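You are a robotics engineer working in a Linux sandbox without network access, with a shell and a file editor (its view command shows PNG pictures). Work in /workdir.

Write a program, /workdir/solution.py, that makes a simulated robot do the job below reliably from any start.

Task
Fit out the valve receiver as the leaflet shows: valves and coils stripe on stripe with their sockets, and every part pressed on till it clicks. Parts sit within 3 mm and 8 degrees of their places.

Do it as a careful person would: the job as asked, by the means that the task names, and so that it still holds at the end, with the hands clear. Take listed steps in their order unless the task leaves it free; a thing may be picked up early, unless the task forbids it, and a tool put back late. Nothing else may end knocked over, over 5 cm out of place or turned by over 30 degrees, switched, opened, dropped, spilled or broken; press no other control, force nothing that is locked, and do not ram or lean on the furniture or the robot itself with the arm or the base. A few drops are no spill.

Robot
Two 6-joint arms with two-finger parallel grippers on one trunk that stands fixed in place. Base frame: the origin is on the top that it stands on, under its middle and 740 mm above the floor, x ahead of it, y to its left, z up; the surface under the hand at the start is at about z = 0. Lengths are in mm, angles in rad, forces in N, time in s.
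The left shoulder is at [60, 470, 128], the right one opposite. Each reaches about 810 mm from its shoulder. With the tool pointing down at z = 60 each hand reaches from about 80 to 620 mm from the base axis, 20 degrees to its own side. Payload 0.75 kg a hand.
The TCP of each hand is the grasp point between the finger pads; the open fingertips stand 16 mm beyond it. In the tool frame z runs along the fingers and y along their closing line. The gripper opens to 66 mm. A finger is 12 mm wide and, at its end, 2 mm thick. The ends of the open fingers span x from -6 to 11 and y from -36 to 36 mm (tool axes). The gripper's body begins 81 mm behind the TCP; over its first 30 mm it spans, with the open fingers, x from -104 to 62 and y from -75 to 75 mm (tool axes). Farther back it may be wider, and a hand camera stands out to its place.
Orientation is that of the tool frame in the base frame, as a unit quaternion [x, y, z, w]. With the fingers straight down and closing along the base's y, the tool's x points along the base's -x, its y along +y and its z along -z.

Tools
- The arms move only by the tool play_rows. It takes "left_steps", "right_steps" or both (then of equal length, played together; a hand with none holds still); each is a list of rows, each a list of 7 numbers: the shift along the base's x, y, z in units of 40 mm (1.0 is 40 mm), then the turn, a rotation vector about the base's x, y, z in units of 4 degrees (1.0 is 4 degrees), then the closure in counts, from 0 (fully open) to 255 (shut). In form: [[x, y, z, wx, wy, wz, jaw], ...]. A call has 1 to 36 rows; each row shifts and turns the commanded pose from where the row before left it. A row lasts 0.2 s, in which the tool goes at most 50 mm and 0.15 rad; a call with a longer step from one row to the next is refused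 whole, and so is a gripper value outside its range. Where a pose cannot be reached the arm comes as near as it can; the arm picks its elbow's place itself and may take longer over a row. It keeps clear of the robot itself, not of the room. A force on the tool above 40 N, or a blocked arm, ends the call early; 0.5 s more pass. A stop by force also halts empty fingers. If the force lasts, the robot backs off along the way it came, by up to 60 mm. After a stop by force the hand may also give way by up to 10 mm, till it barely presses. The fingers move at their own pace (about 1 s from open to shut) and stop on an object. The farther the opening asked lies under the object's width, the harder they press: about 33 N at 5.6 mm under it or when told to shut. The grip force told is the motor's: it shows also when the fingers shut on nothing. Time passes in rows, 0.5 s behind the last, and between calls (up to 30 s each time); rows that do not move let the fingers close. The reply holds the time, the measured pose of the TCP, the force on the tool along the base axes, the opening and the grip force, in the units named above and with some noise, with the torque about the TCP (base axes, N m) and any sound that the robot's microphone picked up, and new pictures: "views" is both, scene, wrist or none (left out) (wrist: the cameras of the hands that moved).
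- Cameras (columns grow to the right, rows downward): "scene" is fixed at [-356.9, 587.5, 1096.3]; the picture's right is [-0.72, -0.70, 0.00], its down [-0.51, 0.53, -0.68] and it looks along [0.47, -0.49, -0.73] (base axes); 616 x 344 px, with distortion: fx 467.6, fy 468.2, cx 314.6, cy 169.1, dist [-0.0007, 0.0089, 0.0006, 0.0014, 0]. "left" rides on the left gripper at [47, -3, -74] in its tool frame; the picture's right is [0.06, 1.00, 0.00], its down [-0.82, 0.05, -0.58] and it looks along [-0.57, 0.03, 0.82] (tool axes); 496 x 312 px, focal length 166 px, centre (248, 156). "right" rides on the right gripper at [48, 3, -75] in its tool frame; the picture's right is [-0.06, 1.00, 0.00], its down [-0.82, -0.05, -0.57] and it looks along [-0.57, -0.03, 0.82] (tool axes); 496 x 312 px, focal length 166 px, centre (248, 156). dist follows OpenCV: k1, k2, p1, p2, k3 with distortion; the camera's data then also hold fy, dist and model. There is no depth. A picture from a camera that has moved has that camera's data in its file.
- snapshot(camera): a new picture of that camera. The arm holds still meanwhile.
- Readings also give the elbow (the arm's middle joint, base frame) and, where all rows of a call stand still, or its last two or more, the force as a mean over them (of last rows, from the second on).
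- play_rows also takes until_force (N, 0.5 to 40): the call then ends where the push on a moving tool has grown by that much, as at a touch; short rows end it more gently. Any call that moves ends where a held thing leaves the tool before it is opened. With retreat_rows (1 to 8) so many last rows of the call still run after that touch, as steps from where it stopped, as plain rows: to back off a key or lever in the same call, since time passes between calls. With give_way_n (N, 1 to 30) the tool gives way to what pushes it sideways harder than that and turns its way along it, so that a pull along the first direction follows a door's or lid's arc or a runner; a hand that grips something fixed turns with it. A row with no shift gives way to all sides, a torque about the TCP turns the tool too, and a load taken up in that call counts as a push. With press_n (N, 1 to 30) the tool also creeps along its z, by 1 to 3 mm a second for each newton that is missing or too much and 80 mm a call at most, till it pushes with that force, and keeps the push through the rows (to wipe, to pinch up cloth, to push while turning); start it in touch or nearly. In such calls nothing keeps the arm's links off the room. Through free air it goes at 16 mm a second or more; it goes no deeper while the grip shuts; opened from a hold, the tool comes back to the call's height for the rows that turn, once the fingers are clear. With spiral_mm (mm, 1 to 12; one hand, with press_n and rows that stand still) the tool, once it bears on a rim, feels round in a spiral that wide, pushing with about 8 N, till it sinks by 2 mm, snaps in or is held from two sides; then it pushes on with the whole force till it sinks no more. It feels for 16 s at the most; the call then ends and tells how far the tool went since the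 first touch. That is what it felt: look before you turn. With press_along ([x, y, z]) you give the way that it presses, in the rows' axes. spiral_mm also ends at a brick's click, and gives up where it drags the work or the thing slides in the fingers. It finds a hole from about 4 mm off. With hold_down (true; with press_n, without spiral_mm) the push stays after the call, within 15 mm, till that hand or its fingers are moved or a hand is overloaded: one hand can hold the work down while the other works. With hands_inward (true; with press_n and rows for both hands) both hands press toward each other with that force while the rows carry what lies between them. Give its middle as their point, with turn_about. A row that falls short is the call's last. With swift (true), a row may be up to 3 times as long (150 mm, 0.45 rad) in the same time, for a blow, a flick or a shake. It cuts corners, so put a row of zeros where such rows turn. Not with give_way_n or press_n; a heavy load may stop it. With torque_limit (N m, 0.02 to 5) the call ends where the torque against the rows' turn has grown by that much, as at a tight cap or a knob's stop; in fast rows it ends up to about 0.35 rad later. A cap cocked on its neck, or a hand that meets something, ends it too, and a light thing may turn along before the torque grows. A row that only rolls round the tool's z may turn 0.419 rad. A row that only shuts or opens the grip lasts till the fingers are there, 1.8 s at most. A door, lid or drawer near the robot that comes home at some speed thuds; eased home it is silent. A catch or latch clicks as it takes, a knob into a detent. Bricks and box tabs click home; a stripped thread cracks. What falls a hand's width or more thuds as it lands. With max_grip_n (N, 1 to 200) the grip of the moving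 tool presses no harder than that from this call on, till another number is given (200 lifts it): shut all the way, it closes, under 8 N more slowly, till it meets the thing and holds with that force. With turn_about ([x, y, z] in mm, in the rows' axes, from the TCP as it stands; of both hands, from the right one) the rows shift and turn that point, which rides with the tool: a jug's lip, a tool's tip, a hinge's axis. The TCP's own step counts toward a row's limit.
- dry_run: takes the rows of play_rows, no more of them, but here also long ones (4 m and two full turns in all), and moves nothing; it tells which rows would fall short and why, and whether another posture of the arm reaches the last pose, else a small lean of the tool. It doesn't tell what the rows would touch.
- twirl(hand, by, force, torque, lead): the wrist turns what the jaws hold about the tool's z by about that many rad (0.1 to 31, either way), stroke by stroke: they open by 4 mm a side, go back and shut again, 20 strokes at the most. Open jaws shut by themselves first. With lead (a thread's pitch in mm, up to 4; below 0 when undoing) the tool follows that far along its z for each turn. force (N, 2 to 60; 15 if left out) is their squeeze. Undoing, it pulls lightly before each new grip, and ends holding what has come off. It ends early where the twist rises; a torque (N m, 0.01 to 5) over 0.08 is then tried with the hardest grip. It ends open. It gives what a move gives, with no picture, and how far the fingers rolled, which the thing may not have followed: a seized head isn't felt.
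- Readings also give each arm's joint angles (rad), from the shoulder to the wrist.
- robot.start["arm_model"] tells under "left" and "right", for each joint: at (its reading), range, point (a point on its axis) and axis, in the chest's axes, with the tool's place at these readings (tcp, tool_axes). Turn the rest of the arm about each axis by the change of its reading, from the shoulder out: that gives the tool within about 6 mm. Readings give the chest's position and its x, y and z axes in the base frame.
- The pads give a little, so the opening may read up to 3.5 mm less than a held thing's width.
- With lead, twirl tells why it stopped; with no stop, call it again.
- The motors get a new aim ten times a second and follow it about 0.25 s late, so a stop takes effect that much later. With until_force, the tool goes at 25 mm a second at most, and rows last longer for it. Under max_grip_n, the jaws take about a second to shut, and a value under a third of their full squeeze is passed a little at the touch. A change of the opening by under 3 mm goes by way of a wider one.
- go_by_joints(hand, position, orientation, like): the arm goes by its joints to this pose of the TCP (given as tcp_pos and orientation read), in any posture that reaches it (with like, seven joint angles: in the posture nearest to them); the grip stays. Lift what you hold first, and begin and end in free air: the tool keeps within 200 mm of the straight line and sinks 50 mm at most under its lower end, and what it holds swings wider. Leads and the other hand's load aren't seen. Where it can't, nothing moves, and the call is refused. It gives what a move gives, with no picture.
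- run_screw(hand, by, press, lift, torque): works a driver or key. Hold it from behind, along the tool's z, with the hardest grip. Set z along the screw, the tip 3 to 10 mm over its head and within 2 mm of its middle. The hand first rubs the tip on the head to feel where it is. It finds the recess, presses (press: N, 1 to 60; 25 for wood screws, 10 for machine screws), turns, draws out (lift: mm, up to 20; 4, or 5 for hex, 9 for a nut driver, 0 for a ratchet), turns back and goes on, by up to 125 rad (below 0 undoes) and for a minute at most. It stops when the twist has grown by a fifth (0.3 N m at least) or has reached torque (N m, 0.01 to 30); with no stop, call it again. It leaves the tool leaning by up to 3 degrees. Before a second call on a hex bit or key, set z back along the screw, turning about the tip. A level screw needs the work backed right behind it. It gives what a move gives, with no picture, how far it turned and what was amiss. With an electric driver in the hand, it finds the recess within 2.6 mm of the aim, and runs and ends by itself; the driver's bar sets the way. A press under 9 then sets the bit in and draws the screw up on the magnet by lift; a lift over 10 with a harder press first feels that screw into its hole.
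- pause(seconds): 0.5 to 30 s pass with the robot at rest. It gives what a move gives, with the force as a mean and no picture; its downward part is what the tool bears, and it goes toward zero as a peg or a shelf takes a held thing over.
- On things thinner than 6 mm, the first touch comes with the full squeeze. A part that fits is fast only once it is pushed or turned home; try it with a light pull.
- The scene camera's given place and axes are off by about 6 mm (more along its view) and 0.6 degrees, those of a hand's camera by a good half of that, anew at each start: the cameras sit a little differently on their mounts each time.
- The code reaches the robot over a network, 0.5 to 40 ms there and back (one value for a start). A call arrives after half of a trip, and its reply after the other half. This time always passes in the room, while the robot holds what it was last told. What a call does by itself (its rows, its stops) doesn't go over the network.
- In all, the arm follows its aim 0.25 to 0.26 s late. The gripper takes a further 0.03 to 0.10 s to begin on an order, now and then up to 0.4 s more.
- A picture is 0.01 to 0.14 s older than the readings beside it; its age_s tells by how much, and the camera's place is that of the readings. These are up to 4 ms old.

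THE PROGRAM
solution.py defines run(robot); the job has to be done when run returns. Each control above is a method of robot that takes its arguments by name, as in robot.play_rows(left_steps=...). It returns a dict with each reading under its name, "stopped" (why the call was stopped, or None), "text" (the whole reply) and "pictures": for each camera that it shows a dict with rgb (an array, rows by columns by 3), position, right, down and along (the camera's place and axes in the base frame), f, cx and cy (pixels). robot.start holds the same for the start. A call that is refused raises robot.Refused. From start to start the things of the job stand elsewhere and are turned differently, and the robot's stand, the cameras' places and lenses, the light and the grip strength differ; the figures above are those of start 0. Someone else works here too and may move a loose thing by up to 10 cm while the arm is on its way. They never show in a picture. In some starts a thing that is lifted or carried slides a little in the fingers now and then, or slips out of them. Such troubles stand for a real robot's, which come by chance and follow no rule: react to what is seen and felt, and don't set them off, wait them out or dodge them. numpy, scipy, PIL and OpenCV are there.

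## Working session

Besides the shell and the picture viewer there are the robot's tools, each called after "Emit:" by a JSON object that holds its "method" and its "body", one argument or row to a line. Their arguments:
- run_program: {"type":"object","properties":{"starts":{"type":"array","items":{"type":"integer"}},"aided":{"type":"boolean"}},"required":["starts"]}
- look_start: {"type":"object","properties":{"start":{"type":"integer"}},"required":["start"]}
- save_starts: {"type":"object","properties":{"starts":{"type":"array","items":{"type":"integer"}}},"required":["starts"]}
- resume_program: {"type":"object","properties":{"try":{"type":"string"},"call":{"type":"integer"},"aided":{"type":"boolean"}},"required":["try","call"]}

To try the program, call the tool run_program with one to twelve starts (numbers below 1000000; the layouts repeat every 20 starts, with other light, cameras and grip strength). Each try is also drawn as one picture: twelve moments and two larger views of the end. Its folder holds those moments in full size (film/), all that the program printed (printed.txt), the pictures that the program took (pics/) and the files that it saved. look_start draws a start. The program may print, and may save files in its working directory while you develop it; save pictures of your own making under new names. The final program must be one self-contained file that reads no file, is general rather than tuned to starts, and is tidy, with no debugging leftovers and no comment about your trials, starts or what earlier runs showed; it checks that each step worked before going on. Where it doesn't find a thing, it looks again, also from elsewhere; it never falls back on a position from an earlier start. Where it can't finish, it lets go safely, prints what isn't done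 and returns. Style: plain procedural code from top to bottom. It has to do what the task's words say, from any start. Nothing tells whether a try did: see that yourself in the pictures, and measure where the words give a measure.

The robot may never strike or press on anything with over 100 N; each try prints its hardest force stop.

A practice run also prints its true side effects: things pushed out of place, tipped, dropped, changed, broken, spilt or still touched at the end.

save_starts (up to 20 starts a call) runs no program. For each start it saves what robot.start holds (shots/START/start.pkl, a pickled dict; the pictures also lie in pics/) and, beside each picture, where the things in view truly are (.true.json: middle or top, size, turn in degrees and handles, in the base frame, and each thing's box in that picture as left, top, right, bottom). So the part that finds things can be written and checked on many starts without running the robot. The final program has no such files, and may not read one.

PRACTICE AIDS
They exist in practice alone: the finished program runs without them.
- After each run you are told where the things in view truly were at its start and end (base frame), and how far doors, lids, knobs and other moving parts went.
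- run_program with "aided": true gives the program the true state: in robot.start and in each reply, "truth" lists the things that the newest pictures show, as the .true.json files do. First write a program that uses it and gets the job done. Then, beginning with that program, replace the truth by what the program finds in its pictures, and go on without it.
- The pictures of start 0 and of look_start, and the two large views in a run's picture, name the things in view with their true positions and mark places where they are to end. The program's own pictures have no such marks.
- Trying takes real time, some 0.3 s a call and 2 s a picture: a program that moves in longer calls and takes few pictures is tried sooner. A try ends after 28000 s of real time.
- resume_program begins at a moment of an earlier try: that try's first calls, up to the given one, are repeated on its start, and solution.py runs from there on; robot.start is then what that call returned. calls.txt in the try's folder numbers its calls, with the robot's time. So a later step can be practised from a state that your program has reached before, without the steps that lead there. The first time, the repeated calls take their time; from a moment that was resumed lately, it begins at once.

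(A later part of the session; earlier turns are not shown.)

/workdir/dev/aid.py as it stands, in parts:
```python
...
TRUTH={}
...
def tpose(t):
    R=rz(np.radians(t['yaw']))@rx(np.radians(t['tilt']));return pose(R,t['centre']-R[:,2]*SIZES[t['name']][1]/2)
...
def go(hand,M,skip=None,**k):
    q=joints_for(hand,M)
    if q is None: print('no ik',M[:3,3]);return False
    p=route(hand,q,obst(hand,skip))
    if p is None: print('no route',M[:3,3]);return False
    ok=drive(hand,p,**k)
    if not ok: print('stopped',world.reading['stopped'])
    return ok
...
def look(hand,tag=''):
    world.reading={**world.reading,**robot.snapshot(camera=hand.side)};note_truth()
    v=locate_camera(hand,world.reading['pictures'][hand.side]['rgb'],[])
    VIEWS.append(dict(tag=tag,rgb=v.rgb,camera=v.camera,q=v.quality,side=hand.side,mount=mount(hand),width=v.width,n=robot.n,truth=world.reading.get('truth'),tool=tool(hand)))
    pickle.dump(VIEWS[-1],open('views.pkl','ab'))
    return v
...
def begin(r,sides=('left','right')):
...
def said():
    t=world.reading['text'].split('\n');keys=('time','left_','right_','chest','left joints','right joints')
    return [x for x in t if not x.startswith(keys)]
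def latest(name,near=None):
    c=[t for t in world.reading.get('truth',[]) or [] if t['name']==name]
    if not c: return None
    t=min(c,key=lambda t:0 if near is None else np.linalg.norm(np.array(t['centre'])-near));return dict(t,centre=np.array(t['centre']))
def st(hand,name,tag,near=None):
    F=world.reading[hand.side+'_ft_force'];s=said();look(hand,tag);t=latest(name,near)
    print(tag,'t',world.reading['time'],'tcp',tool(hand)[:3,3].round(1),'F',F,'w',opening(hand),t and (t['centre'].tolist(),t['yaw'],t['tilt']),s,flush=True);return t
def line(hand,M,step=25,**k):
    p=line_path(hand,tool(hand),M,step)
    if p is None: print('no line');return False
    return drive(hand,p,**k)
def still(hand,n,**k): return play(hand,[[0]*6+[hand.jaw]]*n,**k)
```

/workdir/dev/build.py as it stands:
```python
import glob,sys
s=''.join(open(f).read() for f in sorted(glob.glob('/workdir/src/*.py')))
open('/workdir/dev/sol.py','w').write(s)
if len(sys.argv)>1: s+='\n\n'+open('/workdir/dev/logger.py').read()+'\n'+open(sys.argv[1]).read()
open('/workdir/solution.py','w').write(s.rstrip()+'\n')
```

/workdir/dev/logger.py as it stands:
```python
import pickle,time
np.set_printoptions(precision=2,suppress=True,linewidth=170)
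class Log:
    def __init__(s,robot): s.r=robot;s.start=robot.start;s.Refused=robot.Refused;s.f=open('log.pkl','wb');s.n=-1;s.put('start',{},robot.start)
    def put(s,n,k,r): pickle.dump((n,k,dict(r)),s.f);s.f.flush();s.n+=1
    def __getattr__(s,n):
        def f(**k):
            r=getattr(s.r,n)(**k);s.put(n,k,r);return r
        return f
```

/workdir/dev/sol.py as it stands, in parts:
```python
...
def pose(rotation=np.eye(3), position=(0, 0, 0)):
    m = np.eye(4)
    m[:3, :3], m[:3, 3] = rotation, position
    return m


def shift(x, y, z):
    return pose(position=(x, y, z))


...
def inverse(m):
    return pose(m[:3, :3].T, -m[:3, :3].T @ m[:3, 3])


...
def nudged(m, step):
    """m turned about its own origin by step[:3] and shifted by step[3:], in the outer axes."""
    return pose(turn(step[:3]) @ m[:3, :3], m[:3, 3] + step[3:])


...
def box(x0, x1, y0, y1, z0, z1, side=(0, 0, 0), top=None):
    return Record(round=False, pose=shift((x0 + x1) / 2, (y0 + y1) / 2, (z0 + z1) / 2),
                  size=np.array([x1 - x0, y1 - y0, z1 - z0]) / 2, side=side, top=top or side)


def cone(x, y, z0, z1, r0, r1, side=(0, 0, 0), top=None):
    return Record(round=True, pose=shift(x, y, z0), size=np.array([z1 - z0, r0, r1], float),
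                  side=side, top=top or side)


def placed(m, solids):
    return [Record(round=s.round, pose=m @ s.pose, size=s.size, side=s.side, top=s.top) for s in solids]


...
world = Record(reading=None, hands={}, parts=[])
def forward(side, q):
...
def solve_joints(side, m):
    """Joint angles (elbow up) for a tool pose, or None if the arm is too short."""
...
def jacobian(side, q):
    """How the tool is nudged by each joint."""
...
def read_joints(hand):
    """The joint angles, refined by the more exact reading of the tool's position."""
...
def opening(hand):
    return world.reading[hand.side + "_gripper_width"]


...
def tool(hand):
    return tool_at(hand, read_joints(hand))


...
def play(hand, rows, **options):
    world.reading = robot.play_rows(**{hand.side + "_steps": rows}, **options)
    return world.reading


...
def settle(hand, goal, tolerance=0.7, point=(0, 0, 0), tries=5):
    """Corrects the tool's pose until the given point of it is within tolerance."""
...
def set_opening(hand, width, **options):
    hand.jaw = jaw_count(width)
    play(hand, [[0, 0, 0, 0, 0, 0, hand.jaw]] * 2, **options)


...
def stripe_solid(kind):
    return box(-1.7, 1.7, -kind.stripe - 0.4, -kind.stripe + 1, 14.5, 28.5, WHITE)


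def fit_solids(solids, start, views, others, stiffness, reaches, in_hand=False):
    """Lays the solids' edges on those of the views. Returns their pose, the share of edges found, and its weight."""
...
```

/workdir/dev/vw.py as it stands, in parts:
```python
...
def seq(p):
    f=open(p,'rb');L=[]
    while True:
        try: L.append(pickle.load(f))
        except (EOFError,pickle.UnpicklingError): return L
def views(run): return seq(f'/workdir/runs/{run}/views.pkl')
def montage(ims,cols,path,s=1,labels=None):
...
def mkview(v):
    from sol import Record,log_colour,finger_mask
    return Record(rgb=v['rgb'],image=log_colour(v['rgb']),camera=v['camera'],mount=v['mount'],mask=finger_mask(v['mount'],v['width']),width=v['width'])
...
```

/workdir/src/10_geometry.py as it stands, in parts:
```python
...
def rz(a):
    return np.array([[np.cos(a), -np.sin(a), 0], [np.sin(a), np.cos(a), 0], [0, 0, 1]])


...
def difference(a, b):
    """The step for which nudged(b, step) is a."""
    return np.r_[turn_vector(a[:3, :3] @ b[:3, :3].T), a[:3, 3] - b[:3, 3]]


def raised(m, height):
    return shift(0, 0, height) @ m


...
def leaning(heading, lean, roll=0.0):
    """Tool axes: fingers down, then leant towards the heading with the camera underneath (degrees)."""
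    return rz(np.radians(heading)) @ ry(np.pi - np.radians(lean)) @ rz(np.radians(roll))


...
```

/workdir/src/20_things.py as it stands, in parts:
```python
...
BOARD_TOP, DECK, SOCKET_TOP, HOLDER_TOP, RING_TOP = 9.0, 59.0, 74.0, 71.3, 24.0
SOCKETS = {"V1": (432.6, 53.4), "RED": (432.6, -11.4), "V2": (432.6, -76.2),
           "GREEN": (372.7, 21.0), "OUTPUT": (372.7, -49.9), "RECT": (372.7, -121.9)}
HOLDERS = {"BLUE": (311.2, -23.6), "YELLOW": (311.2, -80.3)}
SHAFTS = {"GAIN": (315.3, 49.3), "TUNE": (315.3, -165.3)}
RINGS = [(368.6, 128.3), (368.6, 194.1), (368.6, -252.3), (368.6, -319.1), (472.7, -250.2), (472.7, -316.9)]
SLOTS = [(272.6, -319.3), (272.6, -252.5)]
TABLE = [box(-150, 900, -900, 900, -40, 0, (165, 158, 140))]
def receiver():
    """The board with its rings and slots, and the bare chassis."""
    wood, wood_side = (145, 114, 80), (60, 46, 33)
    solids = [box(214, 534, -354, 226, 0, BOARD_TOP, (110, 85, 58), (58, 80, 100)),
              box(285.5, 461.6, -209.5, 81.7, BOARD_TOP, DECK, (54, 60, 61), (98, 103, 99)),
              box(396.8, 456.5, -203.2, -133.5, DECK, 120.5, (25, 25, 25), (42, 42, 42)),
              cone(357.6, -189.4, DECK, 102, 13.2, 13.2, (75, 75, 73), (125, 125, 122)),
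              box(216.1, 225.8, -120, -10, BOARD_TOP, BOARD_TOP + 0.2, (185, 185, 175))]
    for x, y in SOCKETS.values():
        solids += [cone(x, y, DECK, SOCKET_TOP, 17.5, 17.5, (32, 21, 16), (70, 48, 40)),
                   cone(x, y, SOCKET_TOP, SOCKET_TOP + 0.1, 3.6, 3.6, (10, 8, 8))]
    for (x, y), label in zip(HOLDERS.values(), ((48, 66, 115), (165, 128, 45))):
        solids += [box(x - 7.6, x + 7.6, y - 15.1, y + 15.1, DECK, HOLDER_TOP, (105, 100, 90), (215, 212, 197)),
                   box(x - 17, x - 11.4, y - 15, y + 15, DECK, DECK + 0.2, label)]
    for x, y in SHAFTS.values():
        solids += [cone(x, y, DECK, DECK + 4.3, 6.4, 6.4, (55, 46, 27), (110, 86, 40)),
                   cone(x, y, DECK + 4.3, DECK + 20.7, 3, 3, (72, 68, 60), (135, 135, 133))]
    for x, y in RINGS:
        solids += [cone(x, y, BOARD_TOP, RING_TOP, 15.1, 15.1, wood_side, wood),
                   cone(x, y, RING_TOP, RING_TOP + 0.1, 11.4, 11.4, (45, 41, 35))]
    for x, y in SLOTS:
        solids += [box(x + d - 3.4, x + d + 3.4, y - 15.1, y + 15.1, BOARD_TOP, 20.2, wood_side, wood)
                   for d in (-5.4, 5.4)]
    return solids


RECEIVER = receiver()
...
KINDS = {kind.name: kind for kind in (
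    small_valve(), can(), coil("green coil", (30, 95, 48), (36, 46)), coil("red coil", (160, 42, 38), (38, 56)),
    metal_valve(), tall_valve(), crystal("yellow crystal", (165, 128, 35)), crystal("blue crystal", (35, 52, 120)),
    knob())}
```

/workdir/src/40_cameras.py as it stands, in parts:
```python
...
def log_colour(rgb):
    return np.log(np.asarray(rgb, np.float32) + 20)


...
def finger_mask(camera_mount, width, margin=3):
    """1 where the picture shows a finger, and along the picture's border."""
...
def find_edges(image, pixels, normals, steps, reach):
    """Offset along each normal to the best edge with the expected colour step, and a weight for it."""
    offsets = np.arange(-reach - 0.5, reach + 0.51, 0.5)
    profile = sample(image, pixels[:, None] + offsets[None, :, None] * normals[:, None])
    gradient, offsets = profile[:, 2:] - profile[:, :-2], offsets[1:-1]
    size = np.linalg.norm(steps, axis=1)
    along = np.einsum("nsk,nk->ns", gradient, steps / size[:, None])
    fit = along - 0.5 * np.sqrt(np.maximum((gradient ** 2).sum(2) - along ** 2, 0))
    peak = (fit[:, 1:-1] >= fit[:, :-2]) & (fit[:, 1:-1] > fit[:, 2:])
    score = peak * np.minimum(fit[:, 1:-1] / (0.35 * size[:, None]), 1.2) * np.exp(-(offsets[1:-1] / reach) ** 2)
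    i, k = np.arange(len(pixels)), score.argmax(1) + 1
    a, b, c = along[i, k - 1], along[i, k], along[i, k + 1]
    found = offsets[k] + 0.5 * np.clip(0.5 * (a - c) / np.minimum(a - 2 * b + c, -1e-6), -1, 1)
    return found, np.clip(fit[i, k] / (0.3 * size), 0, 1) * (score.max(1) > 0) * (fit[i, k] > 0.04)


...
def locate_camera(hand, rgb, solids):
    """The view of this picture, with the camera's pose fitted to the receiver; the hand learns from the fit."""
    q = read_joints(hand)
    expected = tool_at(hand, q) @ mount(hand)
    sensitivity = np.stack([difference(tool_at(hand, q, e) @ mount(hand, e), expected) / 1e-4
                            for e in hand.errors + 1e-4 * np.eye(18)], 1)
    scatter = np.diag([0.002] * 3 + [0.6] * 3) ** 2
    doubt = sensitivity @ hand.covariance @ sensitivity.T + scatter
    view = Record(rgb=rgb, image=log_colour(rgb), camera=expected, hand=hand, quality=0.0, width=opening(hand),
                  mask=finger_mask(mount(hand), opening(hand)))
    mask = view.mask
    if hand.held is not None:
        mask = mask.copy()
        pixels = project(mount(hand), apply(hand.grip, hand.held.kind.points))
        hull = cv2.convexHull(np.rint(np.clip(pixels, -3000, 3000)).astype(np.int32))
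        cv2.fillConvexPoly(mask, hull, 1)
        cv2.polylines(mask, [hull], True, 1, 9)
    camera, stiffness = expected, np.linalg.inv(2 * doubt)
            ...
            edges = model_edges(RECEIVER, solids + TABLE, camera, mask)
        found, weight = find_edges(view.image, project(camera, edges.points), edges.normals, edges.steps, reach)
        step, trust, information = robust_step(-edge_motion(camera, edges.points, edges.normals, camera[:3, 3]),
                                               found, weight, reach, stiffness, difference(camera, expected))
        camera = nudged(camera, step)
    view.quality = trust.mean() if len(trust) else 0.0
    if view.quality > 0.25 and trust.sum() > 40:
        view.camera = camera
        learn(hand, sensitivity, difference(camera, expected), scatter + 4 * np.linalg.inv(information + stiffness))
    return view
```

View /workdir/v/a.png

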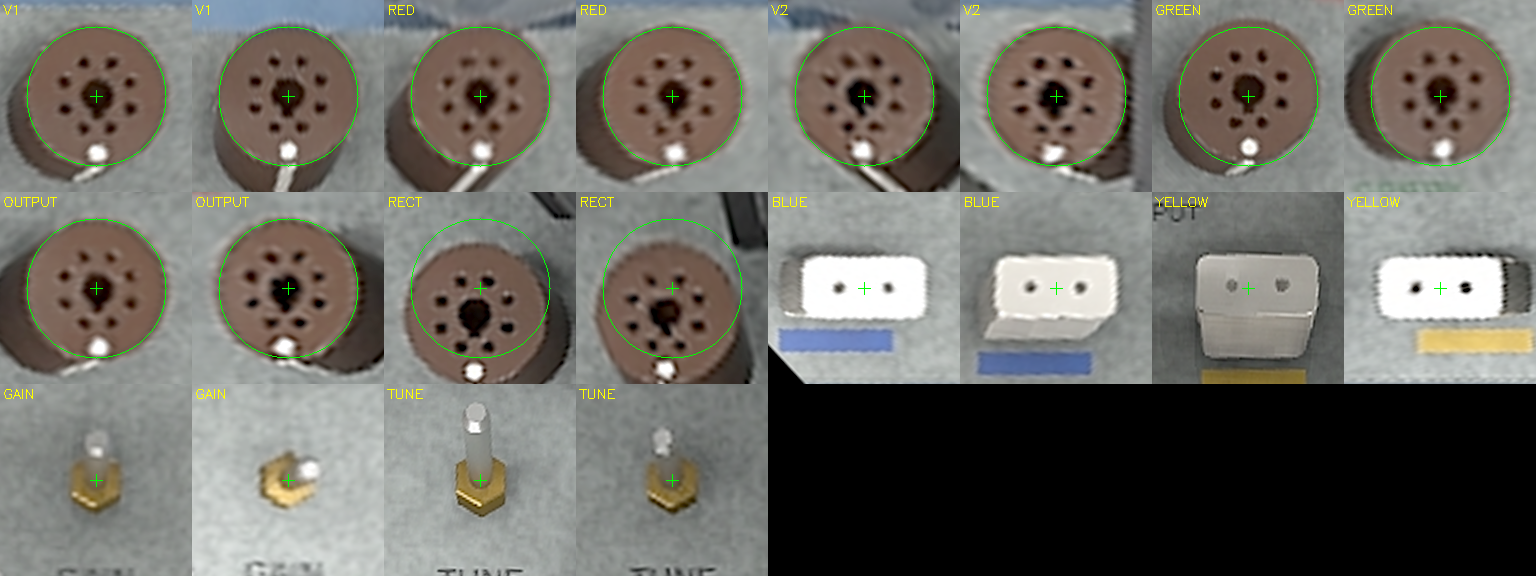

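```bash
cd /workdir; python3 - <<'E'
s=open('src/20_things.py').read()
s=s.replace('"RECT": (372.7, -121.9)','"RECT": (366.4, -120.6)')
s=s.replace('''                   cone(x, y, SOCKET_TOP, SOCKET_TOP + 0.1, 3.6, 3.6, (10, 8, 8))]''','''                   cone(x, y, SOCKET_TOP, SOCKET_TOP + 0.1, 4, 4, (10, 8, 8)),
                   cone(x - 14.1, y, SOCKET_TOP, SOCKET_TOP + 0.2, 2.2, 2.2, (190, 185, 175)),
                   box(x - 17.9, x - 17, y - 1.6, y + 1.6, DECK + 1.5, SOCKET_TOP - 1.2, (140, 138, 130))]''')
open('src/20_things.py','w').write(s)
E
python3 dev/build.py; cat > dev/ba2.py <<'E'
import sys;sys.path.insert(0,'/workdir/dev')
from vw import *
from sol import *
np.set_printoptions(precision=2,suppress=True,linewidth=170)
W=[]
for r in('006_start2','006_start19'):
    for v in views(r):
        if v['q']<.2: continue
        w=mkview(v);m,q,I=fit_solids(RECEIVER,np.eye(4),[w],TABLE,np.diag([1e3]*3+[.01]*3),(3,2,1.5));w.camera=inverse(m)@w.camera
        if q>.27 and I[3:,3:].trace()>150: W.append(w)
print(len(W))
for k,(x,y) in {**SOCKETS,**HOLDERS,**SHAFTS,**dict(enumerate(RINGS+SLOTS))}.items():
    own=[s for s in RECEIVER[2:] if np.hypot(*(s.pose[:2,3]-(x,y)))<18.5];oth=[s for s in RECEIVER if not any(s is o for o in own)]
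    z=own[0].pose[2,3];P=shift(x,y,z)
    m,q,I=fit_solids(placed(inverse(P),own),P,W,oth+TABLE,np.diag([1e8]*3+[.01]*3),(2,1.5));print(k,m[:3,3]-P[:3,3],m[:2,3].round(1),round(q,2))
E
time python3 dev/ba2.py
```

```text
42
V1 [-0.13  0.01  0.1 ] [432.5  53.4] 0.45
RED [-0.05  0.07  0.11] [432.6 -11.3] 0.51
V2 [0.04 0.06 0.05] [432.6 -76.1] 0.47
GREEN [1.17 0.03 0.34] [373.9  21. ] 0.46
OUTPUT [-0.67  0.1   0.29] [372.  -49.8] 0.48
RECT [-0.52 -0.12  0.38] [ 365.9 -120.7] 0.44
BLUE [ 0.07  0.   -0.02] [311.3 -23.6] 0.43
YELLOW [0.02 0.03 0.09] [311.2 -80.3] 0.29
GAIN [0.02 0.02 0.27] [315.3  49.3] 0.32
TUNE [0.05 0.04 0.09] [ 315.4 -165.3] 0.31
0 [-0.09  0.01  0.01] [368.5 128.3] 0.5
1 [ 0.05 -0.06 -0.05] [368.7 194. ] 0.53
2 [ 0.11 -0.03 -0.06] [ 368.7 -252.3] 0.5
3 [0.08 0.06 0.03] [ 368.7 -319. ] 0.44
4 [-0.11  0.14 -0.05] [ 472.6 -250.1] 0.42
5 [-0.27  0.06 -0.06] [ 472.4 -316.8] 0.39
6 [0.04 0.36 0.18] [ 272.6 -318.9] 0.42
7 [-0.02  0.12  0.17] [ 272.6 -252.4] 0.42
real	0m3.906s
user	0m3.844s
sys	0m0.155s
```

```bash
cd /workdir; sed -i 's/"GREEN": (372.7, 21.0), "OUTPUT": (372.7, -49.9), "RECT": (366.4, -120.6)/"GREEN": (374.1, 21.0), "OUTPUT": (371.9, -49.8), "RECT": (365.8, -120.7)/' src/20_things.py; python3 dev/build.py; python3 dev/ba2.py | sed -n 5,7p
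python3 - <<'E'
s=open('/workdir/src/40_cameras.py').read()
s=s.replace('''    view = Record(rgb=rgb, image=log_colour(rgb), camera=expected, hand=hand, quality=0.0, width=opening(hand),
                  mask=finger_mask(mount(hand), opening(hand)))''','''    view = Record(rgb=rgb, image=log_colour(rgb), camera=expected, hand=hand, quality=0.0, width=opening(hand),
                  mount=mount(hand), mask=finger_mask(mount(hand), opening(hand)))''')
s=s.replace('''4 * np.linalg.inv(information + stiffness))
    return view''','''4 * np.linalg.inv(information + stiffness))
        view.mount = mount(hand)
    return view''')
s=s.replace("weight, np.clip","XX").replace("np.clip(fit[i, k] / (0.3 * size), 0, 1)","np.clip(fit[i, k] / (0.2 * size), 0, 1)").replace("(fit[i, k] > 0.04)","(fit[i, k] > 0.03)")
open('/workdir/src/40_cameras.py','w').write(s)
E
cat >> dev/aid.py <<'E'
def drawn(kind): return kind.solids+([stripe_solid(kind)] if kind.stripe else [])
def see_grip(hand,v,wide=False):
    k=hand.held.kind
    hand.grip,q,I=fit_solids(drawn(k),hand.grip,[v],RECEIVER+TABLE,np.diag([3e3,30,300,.02,.3,.02]),(8,6,4,3,2,1.5) if wide else(4,3,2,1.5),True);return q
def rel(hand,goal,tag):
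    F=world.reading[hand.side+'_ft_force'];s=said();v=look(hand,tag);q=see_grip(hand,v,True);P=v.camera@inverse(v.mount)@hand.grip;d=difference(P,goal);t=latest(hand.held.kind.name,P[:3,3])
    print('%-9s'%tag,'t',world.reading['time'],'foot',d[3:].round(1),'rot',np.degrees(d[:3]).round(1),'q %.2f %.2f'%(v.quality,q),'F',F,t and (t['centre'].tolist(),t['yaw'],t['tilt']),[x[:150] for x in s],flush=True);return d
E
cat > dev/exp3.py <<'E'
exec(open('/workdir/dev/aid.py').read())
def run(r):
    L,R=begin(r,('right',));hand=R;name='black metal valve'
    t=[t for t in TRUTH.values() if t['name']==name][0];P=tpose(t)
    goal=pose(rz(-np.pi/2),(*SOCKETS['RECT'],61))
    G=inverse(goal)@pose(leaning(30,25),(*SOCKETS['RECT'],61+56))
    M=P@G
    go(hand,M@shift(0,0,-50));line(hand,M);settle(hand,M,1.5,tries=3)
    set_opening(hand,0);hand.held=Record(kind=KINDS[name]);hand.grip=inverse(G)
    line(hand,raised(M,70));see_grip(hand,look(hand),True)
    go(hand,raised(goal,50)@G,skip=t);rel(hand,goal,'above')
    for dx,dy,dyaw in((0,0,0),(2.5,0,0),(0,0,10),(0,0,20),(0,-4,0),(0,0,40)):
        print('--- variant',dx,dy,dyaw)
        for k in range(2):
            T=shift(dx,dy,18)@goal@pose(rz(np.radians(dyaw)))@inverse(hand.grip)
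            line(hand,T);m=settle(hand,T,1.2,hand.grip[:3,3],4)
            if k==0: see_grip(hand,look(hand))
        rel(hand,goal,'hover')
        still(hand,5,press_n=4,press_along=[0,0,-1]);d=rel(hand,goal,'touch')
        if d[5]>10: still(hand,3,press_n=12,spiral_mm=5,press_along=[0,0,-1]);d=rel(hand,goal,'spiral')
        if d[5]<12:
            for f in(12,20,28):
                still(hand,6,press_n=f,press_along=[0,0,-1]);d=rel(hand,goal,'press%d'%f)
                if d[5]<1.5: break
        for k in range(5):
            play(hand,[[0,0,.1,0,0,0,hand.jaw]]*3);d=rel(hand,goal,'pull')
            if d[5]>15: break
        else: print('stuck');break
    set_opening(hand,50);line(hand,tool(hand)@shift(0,0,-60));st(hand,name,'end')
E
python3 dev/build.py dev/exp3.py
```

```text
GREEN [-0.15  0.02  0.32] [374.  21.] 0.47
OUTPUT [ 0.05 -0.07  0.19] [372.  -49.9] 0.49
RECT [-0.08 -0.02  0.27] [ 365.7 -120.7] 0.47
```

Emit:
{"method": "run_program", "body": {
  "starts": [2],
  "aided": true
}}

```text
start 2: the program ran to its end; ended at 182 s after 138 calls; force stops 1, the hardest at 40 N; side effects: rx chassis is still touched; picture: runs/010_start2/film.png
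truly, at the start (base frame, mm): small valve middle [305.0, 188.0, 24.0], turned 71.0 degrees; small valve middle [227.0, 119.0, 24.0], turned 104.0 degrees; tall valve middle [512.0, -55.0, 30.0], turned 97.0 degrees; black metal valve middle [176.0, -136.0, 42.0], turned -115.0 degrees; red coil middle [236.0, -180.0, 24.0], turned -88.0 degrees; green coil middle [420.0, -402.0, 16.0], turned 15.0 degrees; blue crystal middle [247.0, -80.0, 14.0], turned -46.0 degrees; screening can middle [472.0, 191.0, 56.0], turned -90.0 degrees; fluted knob middle [230.0, 54.0, 20.0], turned 1.0 degrees; screening can middle [406.0, 127.0, 56.0], turned 66.0 degrees; fluted knob middle [197.0, 221.0, 15.0], turned 13.0 degrees; receiver chassis middle [374.0, -64.0, 65.0], turned -90.0 degrees; blue work board middle [374.0, -64.0, 13.0], turned -90.0 degrees; receiver leaflet middle [656.0, -56.0, 133.0], turned -89.0 degrees; orange t-shirt middle [278.0, 398.0, 51.0], its own corners (two of the hem, then the upper outer ends) [[279.0, 484.0, 1.0], [250.0, 446.0, 2.0], [187.0, 320.0, 1.0], [207.0, 464.0, 1.0]], the middle of its top edge [241.0, 344.0, 77.0], 11% lying open; folded blue t-shirt middle [582.0, 387.0, 29.0], turned -89.0 degrees
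truly, at the end (base frame, mm): small valve middle [306.0, 188.0, 24.0], turned 71.0 degrees; small valve middle [227.0, 119.0, 24.0], turned 104.0 degrees; tall valve middle [513.0, -55.0, 30.0], turned 97.0 degrees; black metal valve middle [338.0, -54.0, 74.0], turned -175.0 degrees; red coil middle [236.0, -180.0, 24.0], turned -88.0 degrees; green coil middle [420.0, -402.0, 16.0], turned 15.0 degrees; blue crystal middle [247.0, -80.0, 14.0], turned -46.0 degrees; screening can middle [472.0, 191.0, 56.0], turned -90.0 degrees; fluted knob middle [230.0, 54.0, 20.0], turned 1.0 degrees; screening can middle [406.0, 127.0, 56.0], turned 66.0 degrees; fluted knob middle [197.0, 221.0, 14.0], turned 14.0 degrees; receiver chassis middle [375.0, -64.0, 65.0], turned -90.0 degrees; blue work board middle [374.0, -64.0, 13.0], turned -90.0 degrees; orange t-shirt middle [278.0, 398.0, 51.0], its own corners (two of the hem, then the upper outer ends) [[279.0, 484.0, 1.0], [250.0, 446.0, 2.0], [187.0, 320.0, 1.0], [207.0, 464.0, 1.0]], the middle of its top edge [241.0, 344.0, 77.0], 11% lying open; receiver leaflet middle [656.0, -56.0, 133.0], turned -89.0 degrees; folded blue t-shirt middle [582.0, 387.0, 29.0], turned -89.0 degrees
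ardest at 40 N', 'stopped in row 5 (right hand): the force on the tool passed its limit at 40 N (the readings are from after the stop); the commanded pose is now the me']
pull      t 125.8 foot [-2.  -1.5  6.4] rot [-2.2  0.2  2.2] q 0.29 0.42 F [3.0, 4.0, -9.8] ([365.0, -119.0, 108.0], -88.0, 2) ['stops so far: 1, the hardest at 40 N']
pull      t 127.0 foot [-0.7 -0.8 20.6] rot [-0.8 -2.6  1.7] q 0.30 0.45 F [0.0, -0.4, -4.8] ([364.0, -120.0, 122.0], -88.0, 4) ['stops so far: 1, the hardest at 40 N']
--- variant 0 -4 0
hover     t 134.3 foot [-1.8 -3.8 18.4] rot [ 0.1  0.1 -0.5] q 0.32 0.44 F [-2.1, 4.8, -6.7] ([365.0, -124.0, 120.0], -90.0, 1) ['stops so far: 1, the hardest at 40 N']
touch     t 135.9 foot [ 2.2 -2.1 23.3] rot [ 0.8 -1.9 -0.6] q 0.31 0.44 F [-8.6, -2.8, 9.1] ([367.0, -123.0, 125.0], -90.0, 4) ['stops so far: 1, the hardest at 40 N']
spiral    t 152.7 foot [ 0.6 -8.7 22.1] rot [-0.4 -4.  -1. ] q 0.30 0.44 F [-0.7, -2.4, 5.8] ([364.0, -128.0, 123.0], -90.0, 5) ['the right tool went since the first touch: [-2.3, -5.6, -1.5]', 'stops so far: 1, the hardest at 40 N']
pull      t 153.9 foot [-5.  -7.  20.8] rot [-0.2 -1.8 -1. ] q 0.32 0.43 F [1.6, 1.0, -5.1] ([360.0, -127.0, 122.0], -90.0, 3) ['stops so far: 1, the hardest at 40 N']
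--- variant 0 0 40
no line
no line
hover     t 160.0 foot [-12.4   4.   19.6] rot [-2.4 -1.5 15.4] q 0.30 0.42 F [0.4, 2.6, -5.9] ([353.0, -115.0, 121.0], -74.0, 3) ['right hand out of reach, approached as far as the arm can: row 1 (row 1: joint 6 at its end (1 is at the shoulder); short by 5.0 mm and 0.105 rad)', 'stops so far: 1, the hardest at 40 N']
touch     t 161.7 foot [-11.5   6.   16.8] rot [-1.9 -2.2 15.5] q 0.30 0.41 F [-1.6, -0.3, 2.6] ([353.0, -113.0, 118.0], -74.0, 3) ['stops so far: 1, the hardest at 40 N']
spiral    t 179.1 foot [-14.1  10.7  14.4] rot [-7.2  3.5 16.6] q 0.31 0.44 F [-1.5, 1.7, 6.9] ([355.0, -103.0, 117.0], -72.0, 6) ['right hand out of reach, approached as far as the arm can: row 3 (row 3: joint 6 at its end (1 is at the shoulder); short by 0.0 mm and 0.0 rad)', 'the right tool went since the first touch: [-0.1, 7.8, -1.5]', 'stops so far: 1, the hardest at 40 N']
pull      t 180.3 foot [-12.8   8.7  15.9] rot [-7.5  4.  16.2] q 0.25 0.39 F [-0.2, 1.8, -0.2] ([355.0, -106.0, 117.0], -72.0, 8) ['stops so far: 1, the hardest at 40 N']
no line
end t 181.9 tcp [ 343.7 -107.4  106.2] F [-3.5, 3.9, -1.1] w 49.5 ([338.0, -54.0, 74.0], -175.0, 95) ['stops so far: 1, the hardest at 40 N']
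```

```bash
cd /workdir; cut -c1-330 runs/010_start2/printed.txt | head -38 | sed "s/'stops so far[^']*'//; s/the commanded pose is now the me.*//"; python3 - <<'E'
import sys;sys.path.insert(0,'/workdir/dev')
from vw import *
L=seq('runs/010_start2/log.pkl')
print(set(k for n,a,r in L for k in r)-set(L[0][2]))
for n,a,r in L[-14:]:
    if n=='play_rows': print(r['right_joint angles'],[v for k,v in r.items() if 'allow' in k])
E
```

```text
no route [ 365.8 -120.7  167. ]
above     t 23.2 foot [-193.7  -10.9   13.4] rot [  0.1  -3.1 -25.1] q 0.46 0.32 F [0.3, 0.3, -4.2] ([172.0, -129.0, 120.0], -114.0, 1) ['taken']
--- variant 0 0 0
hover     t 31.9 foot [-1.1 -0.1 17.3] rot [-1.   1.4 -0.3] q 0.38 0.34 F [-4.0, -4.9, -1.1] ([367.0, -118.0, 122.0], -90.0, 3) []
touch     t 33.6 foot [ 4.1  6.5 12.2] rot [0.5 0.6 0.1] q 0.40 0.35 F [1.4, 2.3, 8.1] ([372.0, -113.0, 117.0], -89.0, 3) []
spiral    t 50.4 foot [5.2 9.5 8.5] rot [-0.9  6.2 -1.4] q 0.37 0.31 F [5.6, 5.7, 10.6] ([376.0, -109.0, 116.0], -89.0, 12) ['the right tool went since the first touch: [2.0, 2.5, -4.5]']
press12   t 52.2 foot [ 4.2  8.7 11.3] rot [-1.9  8.  -0.8] q 0.38 0.39 F [3.8, 4.3, 14.8] ([375.0, -110.0, 116.0], -89.0, 12) []
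press20   t 54.0 foot [ 5.7 10.1 11.3] rot [-3.2 11.6 -0.6] q 0.38 0.40 F [2.0, 2.1, 18.0] ([379.0, -108.0, 115.0], -88.0, 18) []
press28   t 55.9 foot [ 5.2  9.7 10.8] rot [-9.1 23.  -0.6] q 0.35 0.32 F [4.3, 2.9, 25.1] ([387.0, -104.0, 112.0], -85.0, 32) []
pull      t 57.1 foot [-1.8  3.8 15.8] rot [-12.2  28.9  -0.4] q 0.30 0.38 F [3.9, 2.5, 17.7] ([385.0, -106.0, 112.0], -85.0, 33) []
--- variant 2.5 0 0
hover     t 65.8 foot [-6.2 -5.1 21.1] rot [-5.6  8.4  0.4] q 0.17 0.36 F [1.1, 1.8, -3.1] ([366.0, -120.0, 124.0], -87.0, 13) []
touch     t 67.4 foot [-5.8 -1.7 18.2] rot [-4.9  8.6  1. ] q 0.27 0.35 F [0.4, 1.1, 3.1] ([368.0, -117.0, 122.0], -87.0, 11) []
spiral    t 84.6 foot [-0.9 -1.1  8.1] rot [-0.1  1.4  2.1] q 0.17 0.43 F [-0.8, -0.6, 1.9] ([367.0, -120.0, 113.0], -87.0, 2) ['the right tool went since the first touch: [-2.0, -2.6, -6.1]', 'stopped in row 3 (right hand): it sank and bears again, or is held from two sides; 
press12   t 86.4 foot [0.1 0.2 9.6] rot [-2.8  3.1  2.3] q 0.26 0.44 F [-6.1, -5.3, 11.6] ([369.0, -117.0, 113.0], -86.0, 5) []
press20   t 88.2 foot [ 0.  -0.1  7.6] rot [-7.   6.1  3.2] q 0.33 0.36 F [-4.9, -3.2, 19.8] ([371.0, -114.0, 111.0], -86.0, 11) []
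press28   t 90.0 foot [3.2 2.9 4.2] rot [-8.7  8.5  3.6] q 0.36 0.26 F [-4.6, -6.2, 29.1] ([375.0, -111.0, 109.0], -86.0, 20) []
pull      t 91.3 foot [0.4 0.4 2.6] rot [-9.4 10.5  2.9] q 0.31 0.27 F [1.0, 0.8, 14.5] ([375.0, -111.0, 109.0], -87.0, 20) []
pull      t 92.5 foot [-2.6 -2.1  5. ] rot [-9.1  8.9  2.4] q 0.29 0.30 F [3.3, 4.6, 3.5] ([372.0, -114.0, 110.0], -88.0, 13) []
pull      t 93.7 foot [-1.8 -1.6  6. ] rot [-5.5  3.9  1.6] q 0.27 0.39 F [3.3, 5.9, -3.9] ([368.0, -116.0, 110.0], -89.0, 7) []
pull      t 94.9 foot [-2.3 -2.4 14.5] rot [-3.6  1.5  0.8] q 0.17 0.47 F [1.7, 2.6, -4.7] ([365.0, -119.0, 116.0], -89.0, 2) []
pull      t 96.1 foot [-3.  -4.3 23.7] rot [-3.7  1.3  0.7] q 0.32 0.49 F [0.9, 2.0, -5.2] ([365.0, -121.0, 126.0], -89.0, 3) []
--- variant 0 0 10
no line
no line
hover     t 96.1 foot [-3.  -4.5 24. ] rot [-3.7  1.4  0.7] q 0.33 0.49 F [0.9, 2.0, -5.2] ([365.0, -121.0, 126.0], -89.0, 3) ['taken']
touch     t 97.9 foot [-2.1 -1.3 21.6] rot [-2.6  1.1  0.7] q 0.33 0.49 F [0.8, 0.9, 2.7] ([365.0, -119.0, 123.0], -89.0, 1) []
spiral    t 100.8 foot [-1.3 -1.1  1. ] rot [-1.3  1.2  0.2] q 0.33 0.46 F [-1.4, -2.3, 0.9] ([366.0, -120.0, 103.0], -89.0, 0) ['the right tool went since the first touch: [-0.1, -0.5, -1.0]', 'heard: snap', 'stopped in row 3 (right hand): it sank and bears again, or is held from two sides; 
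press12   t 102.6 foot [-1.2 -1.   1.2] rot [-1.3  1.4  0.2] q 0.31 0.48 F [-10.3, -10.9, 11.6] ([366.0, -120.0, 103.0], -89.0, 0) []
pull      t 103.8 foot [-2.5 -1.8  0.9] rot [-1.4  1.9  0.4] q 0.34 0.49 F [5.3, 5.6, -5.0] ([366.0, -120.0, 103.0], -89.0, 0) []
pull      t 105.0 foot [-2.8 -2.1  0.7] rot [-1.6  2.1  0.5] q 0.33 0.51 F [13.1, 13.7, -15.3] ([366.0, -120.0, 103.0], -89.0, 0) []
pull      t 106.3 foot [-2.7 -2.8 18. ] rot [-1.4  0.8  0.9] q 0.35 0.50 F [0.3, 0.8, -4.5] ([365.0, -121.0, 120.0], -88.0, 1) ['heard: pop']
--- variant 0 0 20
no line
no line
hover     t 106.3 foot [-2.6 -2.5 18.2] rot [-1.3  0.8  1. ] q 0.34 0.50 F [0.3, 0.8, -4.5] ([365.0, -121.0, 120.0], -88.0, 1) ['taken']
touch     t 108.0 foot [-1.3  0.7 15.3] rot [-0.   0.4  1. ] q 0.35 0.49 F [0.3, 0.5, 2.3] ([366.0, -119.0, 117.0], -88.0, 2) []
spiral    t 119.5 foot [-2.3 -1.5  9. ] rot [ 3.4 -2.3  2. ] q 0.35 0.56 F [-0.1, 0.6, -0.8] ([363.0, -123.0, 111.0], -87.0, 6) ['the right tool went since the first touch: [-3.2, -4.9, -7.3]', 'stopped in row 3 (right hand): it sank and bears again, or is held from two sides; 
{'stops so far', 'stopped in row 3 (right hand)', "left joints allow a turn about the tool's z of", 'left_mean force', 'right_mean force', "right joints allow a turn about the tool's z of", 'heard', 'stopped in row 5 (right hand)', 'the right tool went since the first touch', 'taken', 'right hand out of reach, approached as far as the arm can'}
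[0.89, 0.117, 0.0, 2.426, -2.96, 0.688, 3.058] [[0.0, -6.109]]
[0.887, 0.117, 0.0, 2.426, -2.974, 0.688, 3.065] [[0.0, -6.109]]
[0.885, 0.115, 0.0, 2.426, -2.985, 0.688, 3.067] [[0.0, -6.109]]
[0.885, 0.113, 0.0, 2.426, -2.988, 0.682, 3.058] [[0.0, -6.109]]
[0.885, 0.138, 0.0, 2.426, -2.99, 0.721, 3.063] [[0.0, -6.109]]
[0.897, 0.182, 0.0, 2.409, -2.997, 0.785, 3.063] [[0.0, -6.109]]
[0.894, 0.161, 0.0, 2.409, -2.991, 0.737, 3.06] [[0.0, -6.109]]
[0.908, 0.161, 0.0, 2.409, -3.004, 0.728, 3.067] [[0.0, -6.109]]
```

```bash
cd /workdir
cat > dev/stiff.py <<'E'
import sys;sys.path.insert(0,'/workdir/dev')
from vw import seq
from sol import *
np.set_printoptions(precision=2,suppress=True,linewidth=170)
def tau(side,q,r):
    W=np.r_[np.array(r[side+'_ft_torque'])*1e3,r[side+'_ft_force']];return jacobian(side,q).T@W/1e3
for run in('008_start2','006_start2','006_start19'):
  for side in('left','right'):
    L=seq(f'/workdir/runs/{run}/log.pkl');h=Record(side=side);X=[];Y=[];T=[];prev=None
    for n,k,r in L:
        if n=='snapshot': continue
        world.reading=r;q=read_joints(h);t=tau(side,q,r)
        if prev is not None and side+'_steps' in k and len(k[side+'_steps'])<=4:
            q0,t0=prev;c=forward(side,q0)
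            for row in k[side+'_steps']: c=nudged(c,np.r_[np.radians(row[3:6])*4,np.array(row[:3])*40])
            qc=solve_joints(side,c);X.append(qc-q);Y.append(t-t0)
        if side+'_steps' in k: T.append(t)
        prev=q,t
    if len(X)<9: continue
    X=np.array(X);Y=np.array(Y);K=(X*Y).sum(0)/(X*X).sum(0);K2=(Y*Y).sum(0)/(X*Y).sum(0)
    print(run,side,len(X),'K',K,K2,'resid mrad',(Y/K-X).std(0)*1e3,'\n   tau mean',np.mean(T,0),'sd',np.std(T,0))
E
python3 dev/stiff.py
```

```text
008_start2 left 36 K [  13.43  -40.63   39.77    0.93 -100.76    0.29] [3836.28 -143.66  651.57 2029.53 -177.74  591.99] resid mrad [ 36.13  15.66  26.09 168.65   4.15 126.03] 
   tau mean [ 0.1   0.32  0.08  0.04 -0.08  0.01] sd [0.31 0.91 0.92 0.12 0.62 0.03]
006_start2 left 36 K [ -23.7   -27.   -135.86   -2.89  111.12    0.24] [-484.1   -61.78 -201.61 -331.43  331.34   94.37] resid mrad [ 22.42  23.16   7.29  85.72   8.18 167.37] 
   tau mean [ 0.05 -0.1  -0.53  0.02 -0.29 -0.  ] sd [0.43 0.59 1.28 0.18 0.9  0.03]
006_start2 right 34 K [   2.6   -35.75 -167.9     3.76   82.14    1.73] [7863.96 -109.42 -252.66  593.74  986.01   21.65] resid mrad [217.25  30.01   7.49  75.26  17.23  22.98] 
   tau mean [ 0.01  0.03 -0.49  0.01 -0.34 -0.  ] sd [0.36 0.82 1.46 0.19 0.95 0.03]
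006_start19 left 29 K [  29.84  -29.35 -143.51    3.87  101.39   -1.49] [ 888.68 -134.6  -223.57  337.78  502.84  -11.58] resid mrad [20.28 37.77  9.69 69.79 13.23 24.33] 
   tau mean [-0.06  0.01 -0.5   0.02 -0.29 -0.  ] sd [0.38 0.81 1.63 0.17 1.08 0.03]
006_start19 right 39 K [ -26.84  -27.02 -104.25  -10.22   85.38   -0.42] [-288.86 -111.8  -201.68 -107.4   329.08 -103.22] resid mrad [ 15.29  34.08  12.82  23.67  12.56 118.45] 
   tau mean [ 0.04 -0.13 -0.63  0.   -0.47  0.  ] sd [0.35 0.75 1.34 0.17 1.   0.03]
```

```bash
cd /workdir; cat > dev/stiff.py <<'E'
import sys;sys.path.insert(0,'/workdir/dev')
from vw import seq
from sol import *
np.set_printoptions(precision=2,suppress=True,linewidth=170)
side='left';L=seq('/workdir/runs/008_start2/log.pkl');h=Record(side=side);E=[];W=[];qc=None;prev=None
for n,k,r in L[3:]:
    world.reading=r;q=read_joints(h)
    if qc is None: c=forward(side,q)
    for row in k.get(side+'_steps',[]): c=nudged(c,np.r_[np.radians(row[3:6])*4,np.array(row[:3])*40])
    qc=solve_joints(side,c);E.append((qc-q)*1e3);W.append(np.r_[r[side+'_ft_force'],r[side+'_ft_torque']])
E=np.array(E);W=np.array(W)
A=np.c_[E,np.ones(len(E))];M=np.linalg.lstsq(A,W,rcond=None)[0];print('sd',W.std(0),'res',(W-A@M).std(0));print(M[:6].T*1e3)
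J=jacobian(side,q);J=np.vstack([J[3:]/1e3,J[:3]]);print('invJT\n',np.linalg.inv(J.T));print('JT M\n',J.T@M[:6].T*1e3)
for e,w in list(zip(E,W))[8:34]: print(e.round(0),w)
E
python3 dev/stiff.py
```

```text
sd [2.28 2.78 1.53 0.11 0.07 0.03] res [1.18 1.39 0.8  0.08 0.06 0.02]
[[-406.74 -107.87   51.67   42.7   320.78  314.11]
 [ 397.38  150.55  -63.99 -108.31 -409.44 -375.42]
 [-176.04   84.93  100.98  -35.96  176.42  130.35]
 [ -19.44   -2.09   -3.04   -0.29   -1.99   14.2 ]
 [ -16.5     1.86   -1.33    0.59   -0.45   18.23]
 [  -4.86    1.27    1.04    0.41    1.33    3.95]]
invJT
 [[ 1.59  2.38 -3.86 -0.5   1.41  1.79]
 [ 1.33 -2.85  4.63 -0.36 -1.84  1.35]
 [-0.   -0.52 -2.52 -0.06  3.04  0.15]
 [-0.25  0.53 -0.98  0.73  1.23 -0.31]
 [ 0.31  0.44 -0.85 -0.92  1.03  0.5 ]
 [-0.11  0.03 -0.05  0.33  0.07 -1.2 ]]
JT M
 [[ -31.21   10.1    -0.35  -20.15  -11.54    0.29]
 [  63.67  -47.77  -56.63   20.52  -91.61  -42.76]
 [ 168.63   12.9   -57.91  -13.03 -185.36 -137.66]
 [ -11.72    0.05   -0.39   -7.54   -2.01   -3.67]
 [  92.39   30.55  -24.44  -19.24 -111.32  -78.45]
 [   3.68   -1.99   -1.38   -0.57   -1.6    -4.21]]
[-0. -7.  7.  3. -4. -4.] [-3.    3.   -1.   -0.08 -0.1  -0.02]
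[ 1. -5. -2.  6.  5. -4.] [ 2.   -2.    1.4   0.13  0.04  0.01]
[ 2. -3. -0.  2.  5. -3.] [-0.3   0.8   1.4  -0.1  -0.01  0.  ]
[ 4. -1. -2.  2.  7. -3.] [ 0.6  -0.1   1.7  -0.07 -0.05 -0.02]
[ 3.  1. -7.  6.  7. -7.] [-0.7   0.1  -0.6  -0.08 -0.06  0.  ]
[ 3.  0. -6.  5.  4. -4.] [-3.2   2.9  -0.5  -0.12 -0.11  0.01]
[ 3. -0. -6.  5.  3. -4.] [-2.5   3.2  -0.2  -0.1  -0.09  0.01]
[ 3. -0. -6.  4.  3. -3.] [-2.9   2.9  -0.4  -0.08 -0.07  0.01]
[ 3. -1. -5.  4.  2. -4.] [-1.6   2.3  -0.8  -0.11 -0.04  0.03]
[-1. -5. -7.  0. -2. -7.] [-3.3   4.5  -1.6  -0.12 -0.09 -0.01]
[ -4.  -9. -12.   3.   4.  -8.] [ 1.4  -1.4  -0.1   0.15  0.05 -0.03]
[ -3. -12. -17.   3.   6.  -7.] [ 1.1  -1.7  -0.6   0.13  0.02  0.  ]
[ -3. -16. -13.   4.   0.  -7.] [ 0.3   1.9  -0.9  -0.05 -0.05 -0.04]
[ -0. -19. -17.   1.   3.  -3.] [ 0.6   0.   -3.3   0.1  -0.03 -0.01]
[  1. -23. -11.  -0.  -3.  -2.] [-0.3   0.9  -3.5  -0.03 -0.08 -0.04]
[ -1. -26. -15.  -2.   2.  -3.] [ 3.   -4.   -0.9   0.14  0.04 -0.05]
[  0. -28. -16.  -3.   0.  -2.] [ 1.4  -1.5  -1.8   0.13  0.07 -0.03]
[  2. -24. -16.  -6.   5.   1.] [ 4.1  -4.1  -0.5   0.15  0.07  0.  ]
[ -1. -25. -14.   2.   5.  -1.] [ 2.9  -4.2  -1.9   0.15  0.07 -0.02]
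[  1. -27. -13.  -1.   4.  -1.] [ 2.6  -2.1  -2.    0.15  0.    0.  ]
[  2. -30. -11.  -4.   0.   2.] [ 1.9  -1.7  -3.2   0.11  0.01 -0.04]
[  2. -29.  -9.  -5.  -0.   2.] [ 0.9  -1.2  -2.5   0.1   0.03 -0.02]
[  2. -29.  -9.  -4.  -0.   2.] [ 1.5  -1.7  -2.6   0.11  0.01 -0.01]
[  2. -28.  -9.  -4.   0.   2.] [ 1.5  -2.1  -1.3   0.09  0.01 -0.07]
[  3. -26.  -7.  -5.   1.   2.] [ 2.   -1.6  -2.3   0.07 -0.02 -0.05]
[  2. -26.  -8.  -5.  -0.   2.] [ 1.   -1.1  -2.3  -0.01 -0.04  0.  ]
```

```bash
cd /workdir; cat > dev/stiff.py <<'E'
import sys;sys.path.insert(0,'/workdir/dev')
from vw import seq
from sol import *
import matplotlib;matplotlib.use('Agg');import matplotlib.pyplot as plt
side='left';L=seq('/workdir/runs/008_start2/log.pkl');h=Record(side=side);Q=[];C=[];T=[];qc=None
for n,k,r in L[3:]:
    world.reading=r;q=read_joints(h)
    if qc is None: c=forward(side,q)
    for row in k.get(side+'_steps',[]): c=nudged(c,np.r_[np.radians(row[3:6])*4,np.array(row[:3])*40])
    qc=solve_joints(side,c);Q.append(q);C.append(qc);T.append(-jacobian(side,q).T@np.r_[np.array(r[side+'_ft_torque'])*1e3,r[side+'_ft_force']]/1e3)
Q,C,T=map(np.array,(Q,C,T))
f,a=plt.subplots(3,2,figsize=(14,8))
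for j,x in enumerate(a.ravel()):
    x.plot((C-Q)[:,j]*1e3,'b.-');x.plot(np.clip(np.r_[0,np.diff(Q[:,j])]*1e3,-12,12),'g:');y=x.twinx();y.plot(T[:,j],'r.-');x.set_title(f'joint {j+1}: blue cmd-q mrad, red torque, green dq',fontsize=9)
plt.tight_layout();plt.savefig('/workdir/v/a.png',dpi=95)
E
python3 dev/stiff.py
```

```text
Traceback (most recent call last):
  File "/workdir/dev/stiff.py", line 4, in <module>
    import matplotlib;matplotlib.use('Agg');import matplotlib.pyplot as plt
    ^^^^^^^^^^^^^^^^^
ModuleNotFoundError: No module named 'matplotlib'
```

View /workdir/v/a.png

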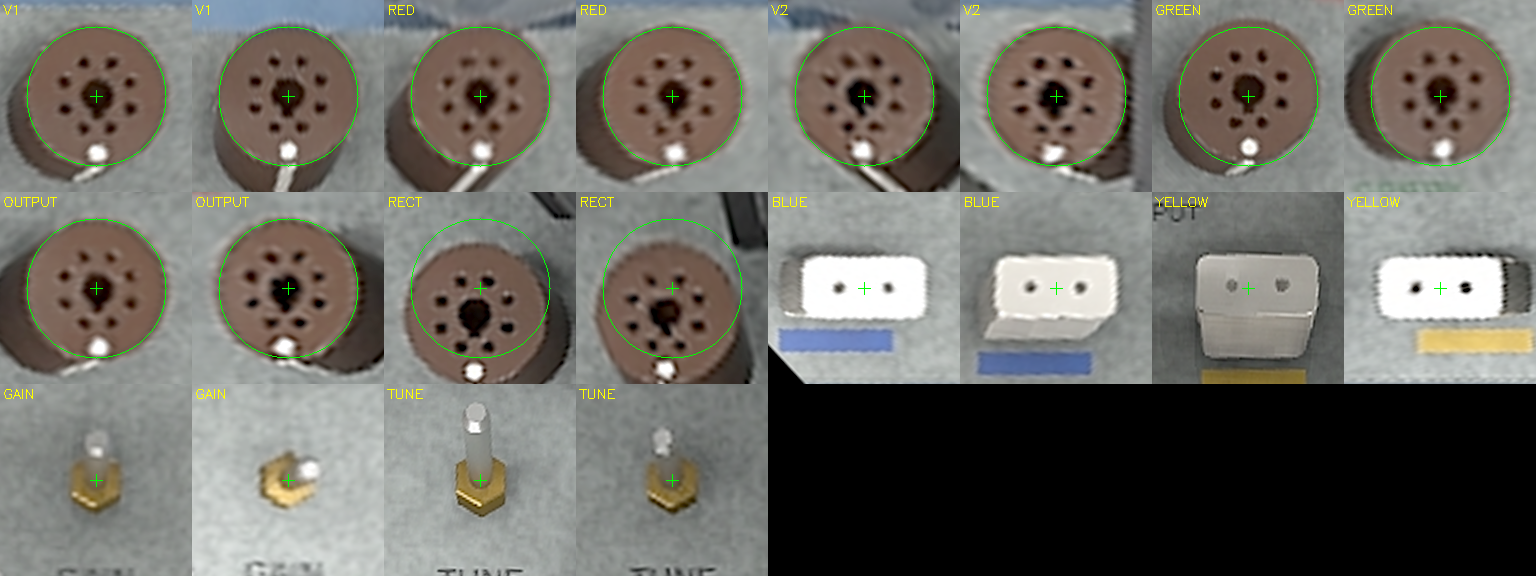

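```bash
cd /workdir; cat >> dev/vw.py <<'E'
def plot(series,title='',w=620,h=200):
    im=np.full((h,w,3),255,np.uint8)
    for k,(y,col) in enumerate(series):
        y=np.asarray(y,float);lo,hi=y.min(),y.max()+1e-9;p=np.c_[np.linspace(8,w-8,len(y)),h-8-(y-lo)/(hi-lo)*(h-30)].astype(np.int32)
        cv2.polylines(im,[p],False,col,1,cv2.LINE_AA);[cv2.circle(im,tuple(map(int,x)),2,col,-1) for x in p];cv2.putText(im,'%.2f..%.2f'%(lo,hi),(90+170*k,14),0,.45,col)
    cv2.putText(im,title,(3,14),0,.45,(0,0,0));return im
E
python3 - <<'E'
s=open('/workdir/dev/stiff.py').read()
s=s.replace("from vw import seq","from vw import *").replace("import matplotlib;matplotlib.use('Agg');import matplotlib.pyplot as plt\n","")
s=s[:s.index('f,a=plt')]+"montage([plot([((C-Q)[:,j]*1e3,(0,0,255)),(T[:,j],(255,0,0))],'joint %d'%(j+1)) for j in range(6)],2,'/workdir/v/a.png')\n"
open('/workdir/dev/stiff.py','w').write(s)
E
python3 dev/stiff.py
```

```text
(no output)
```

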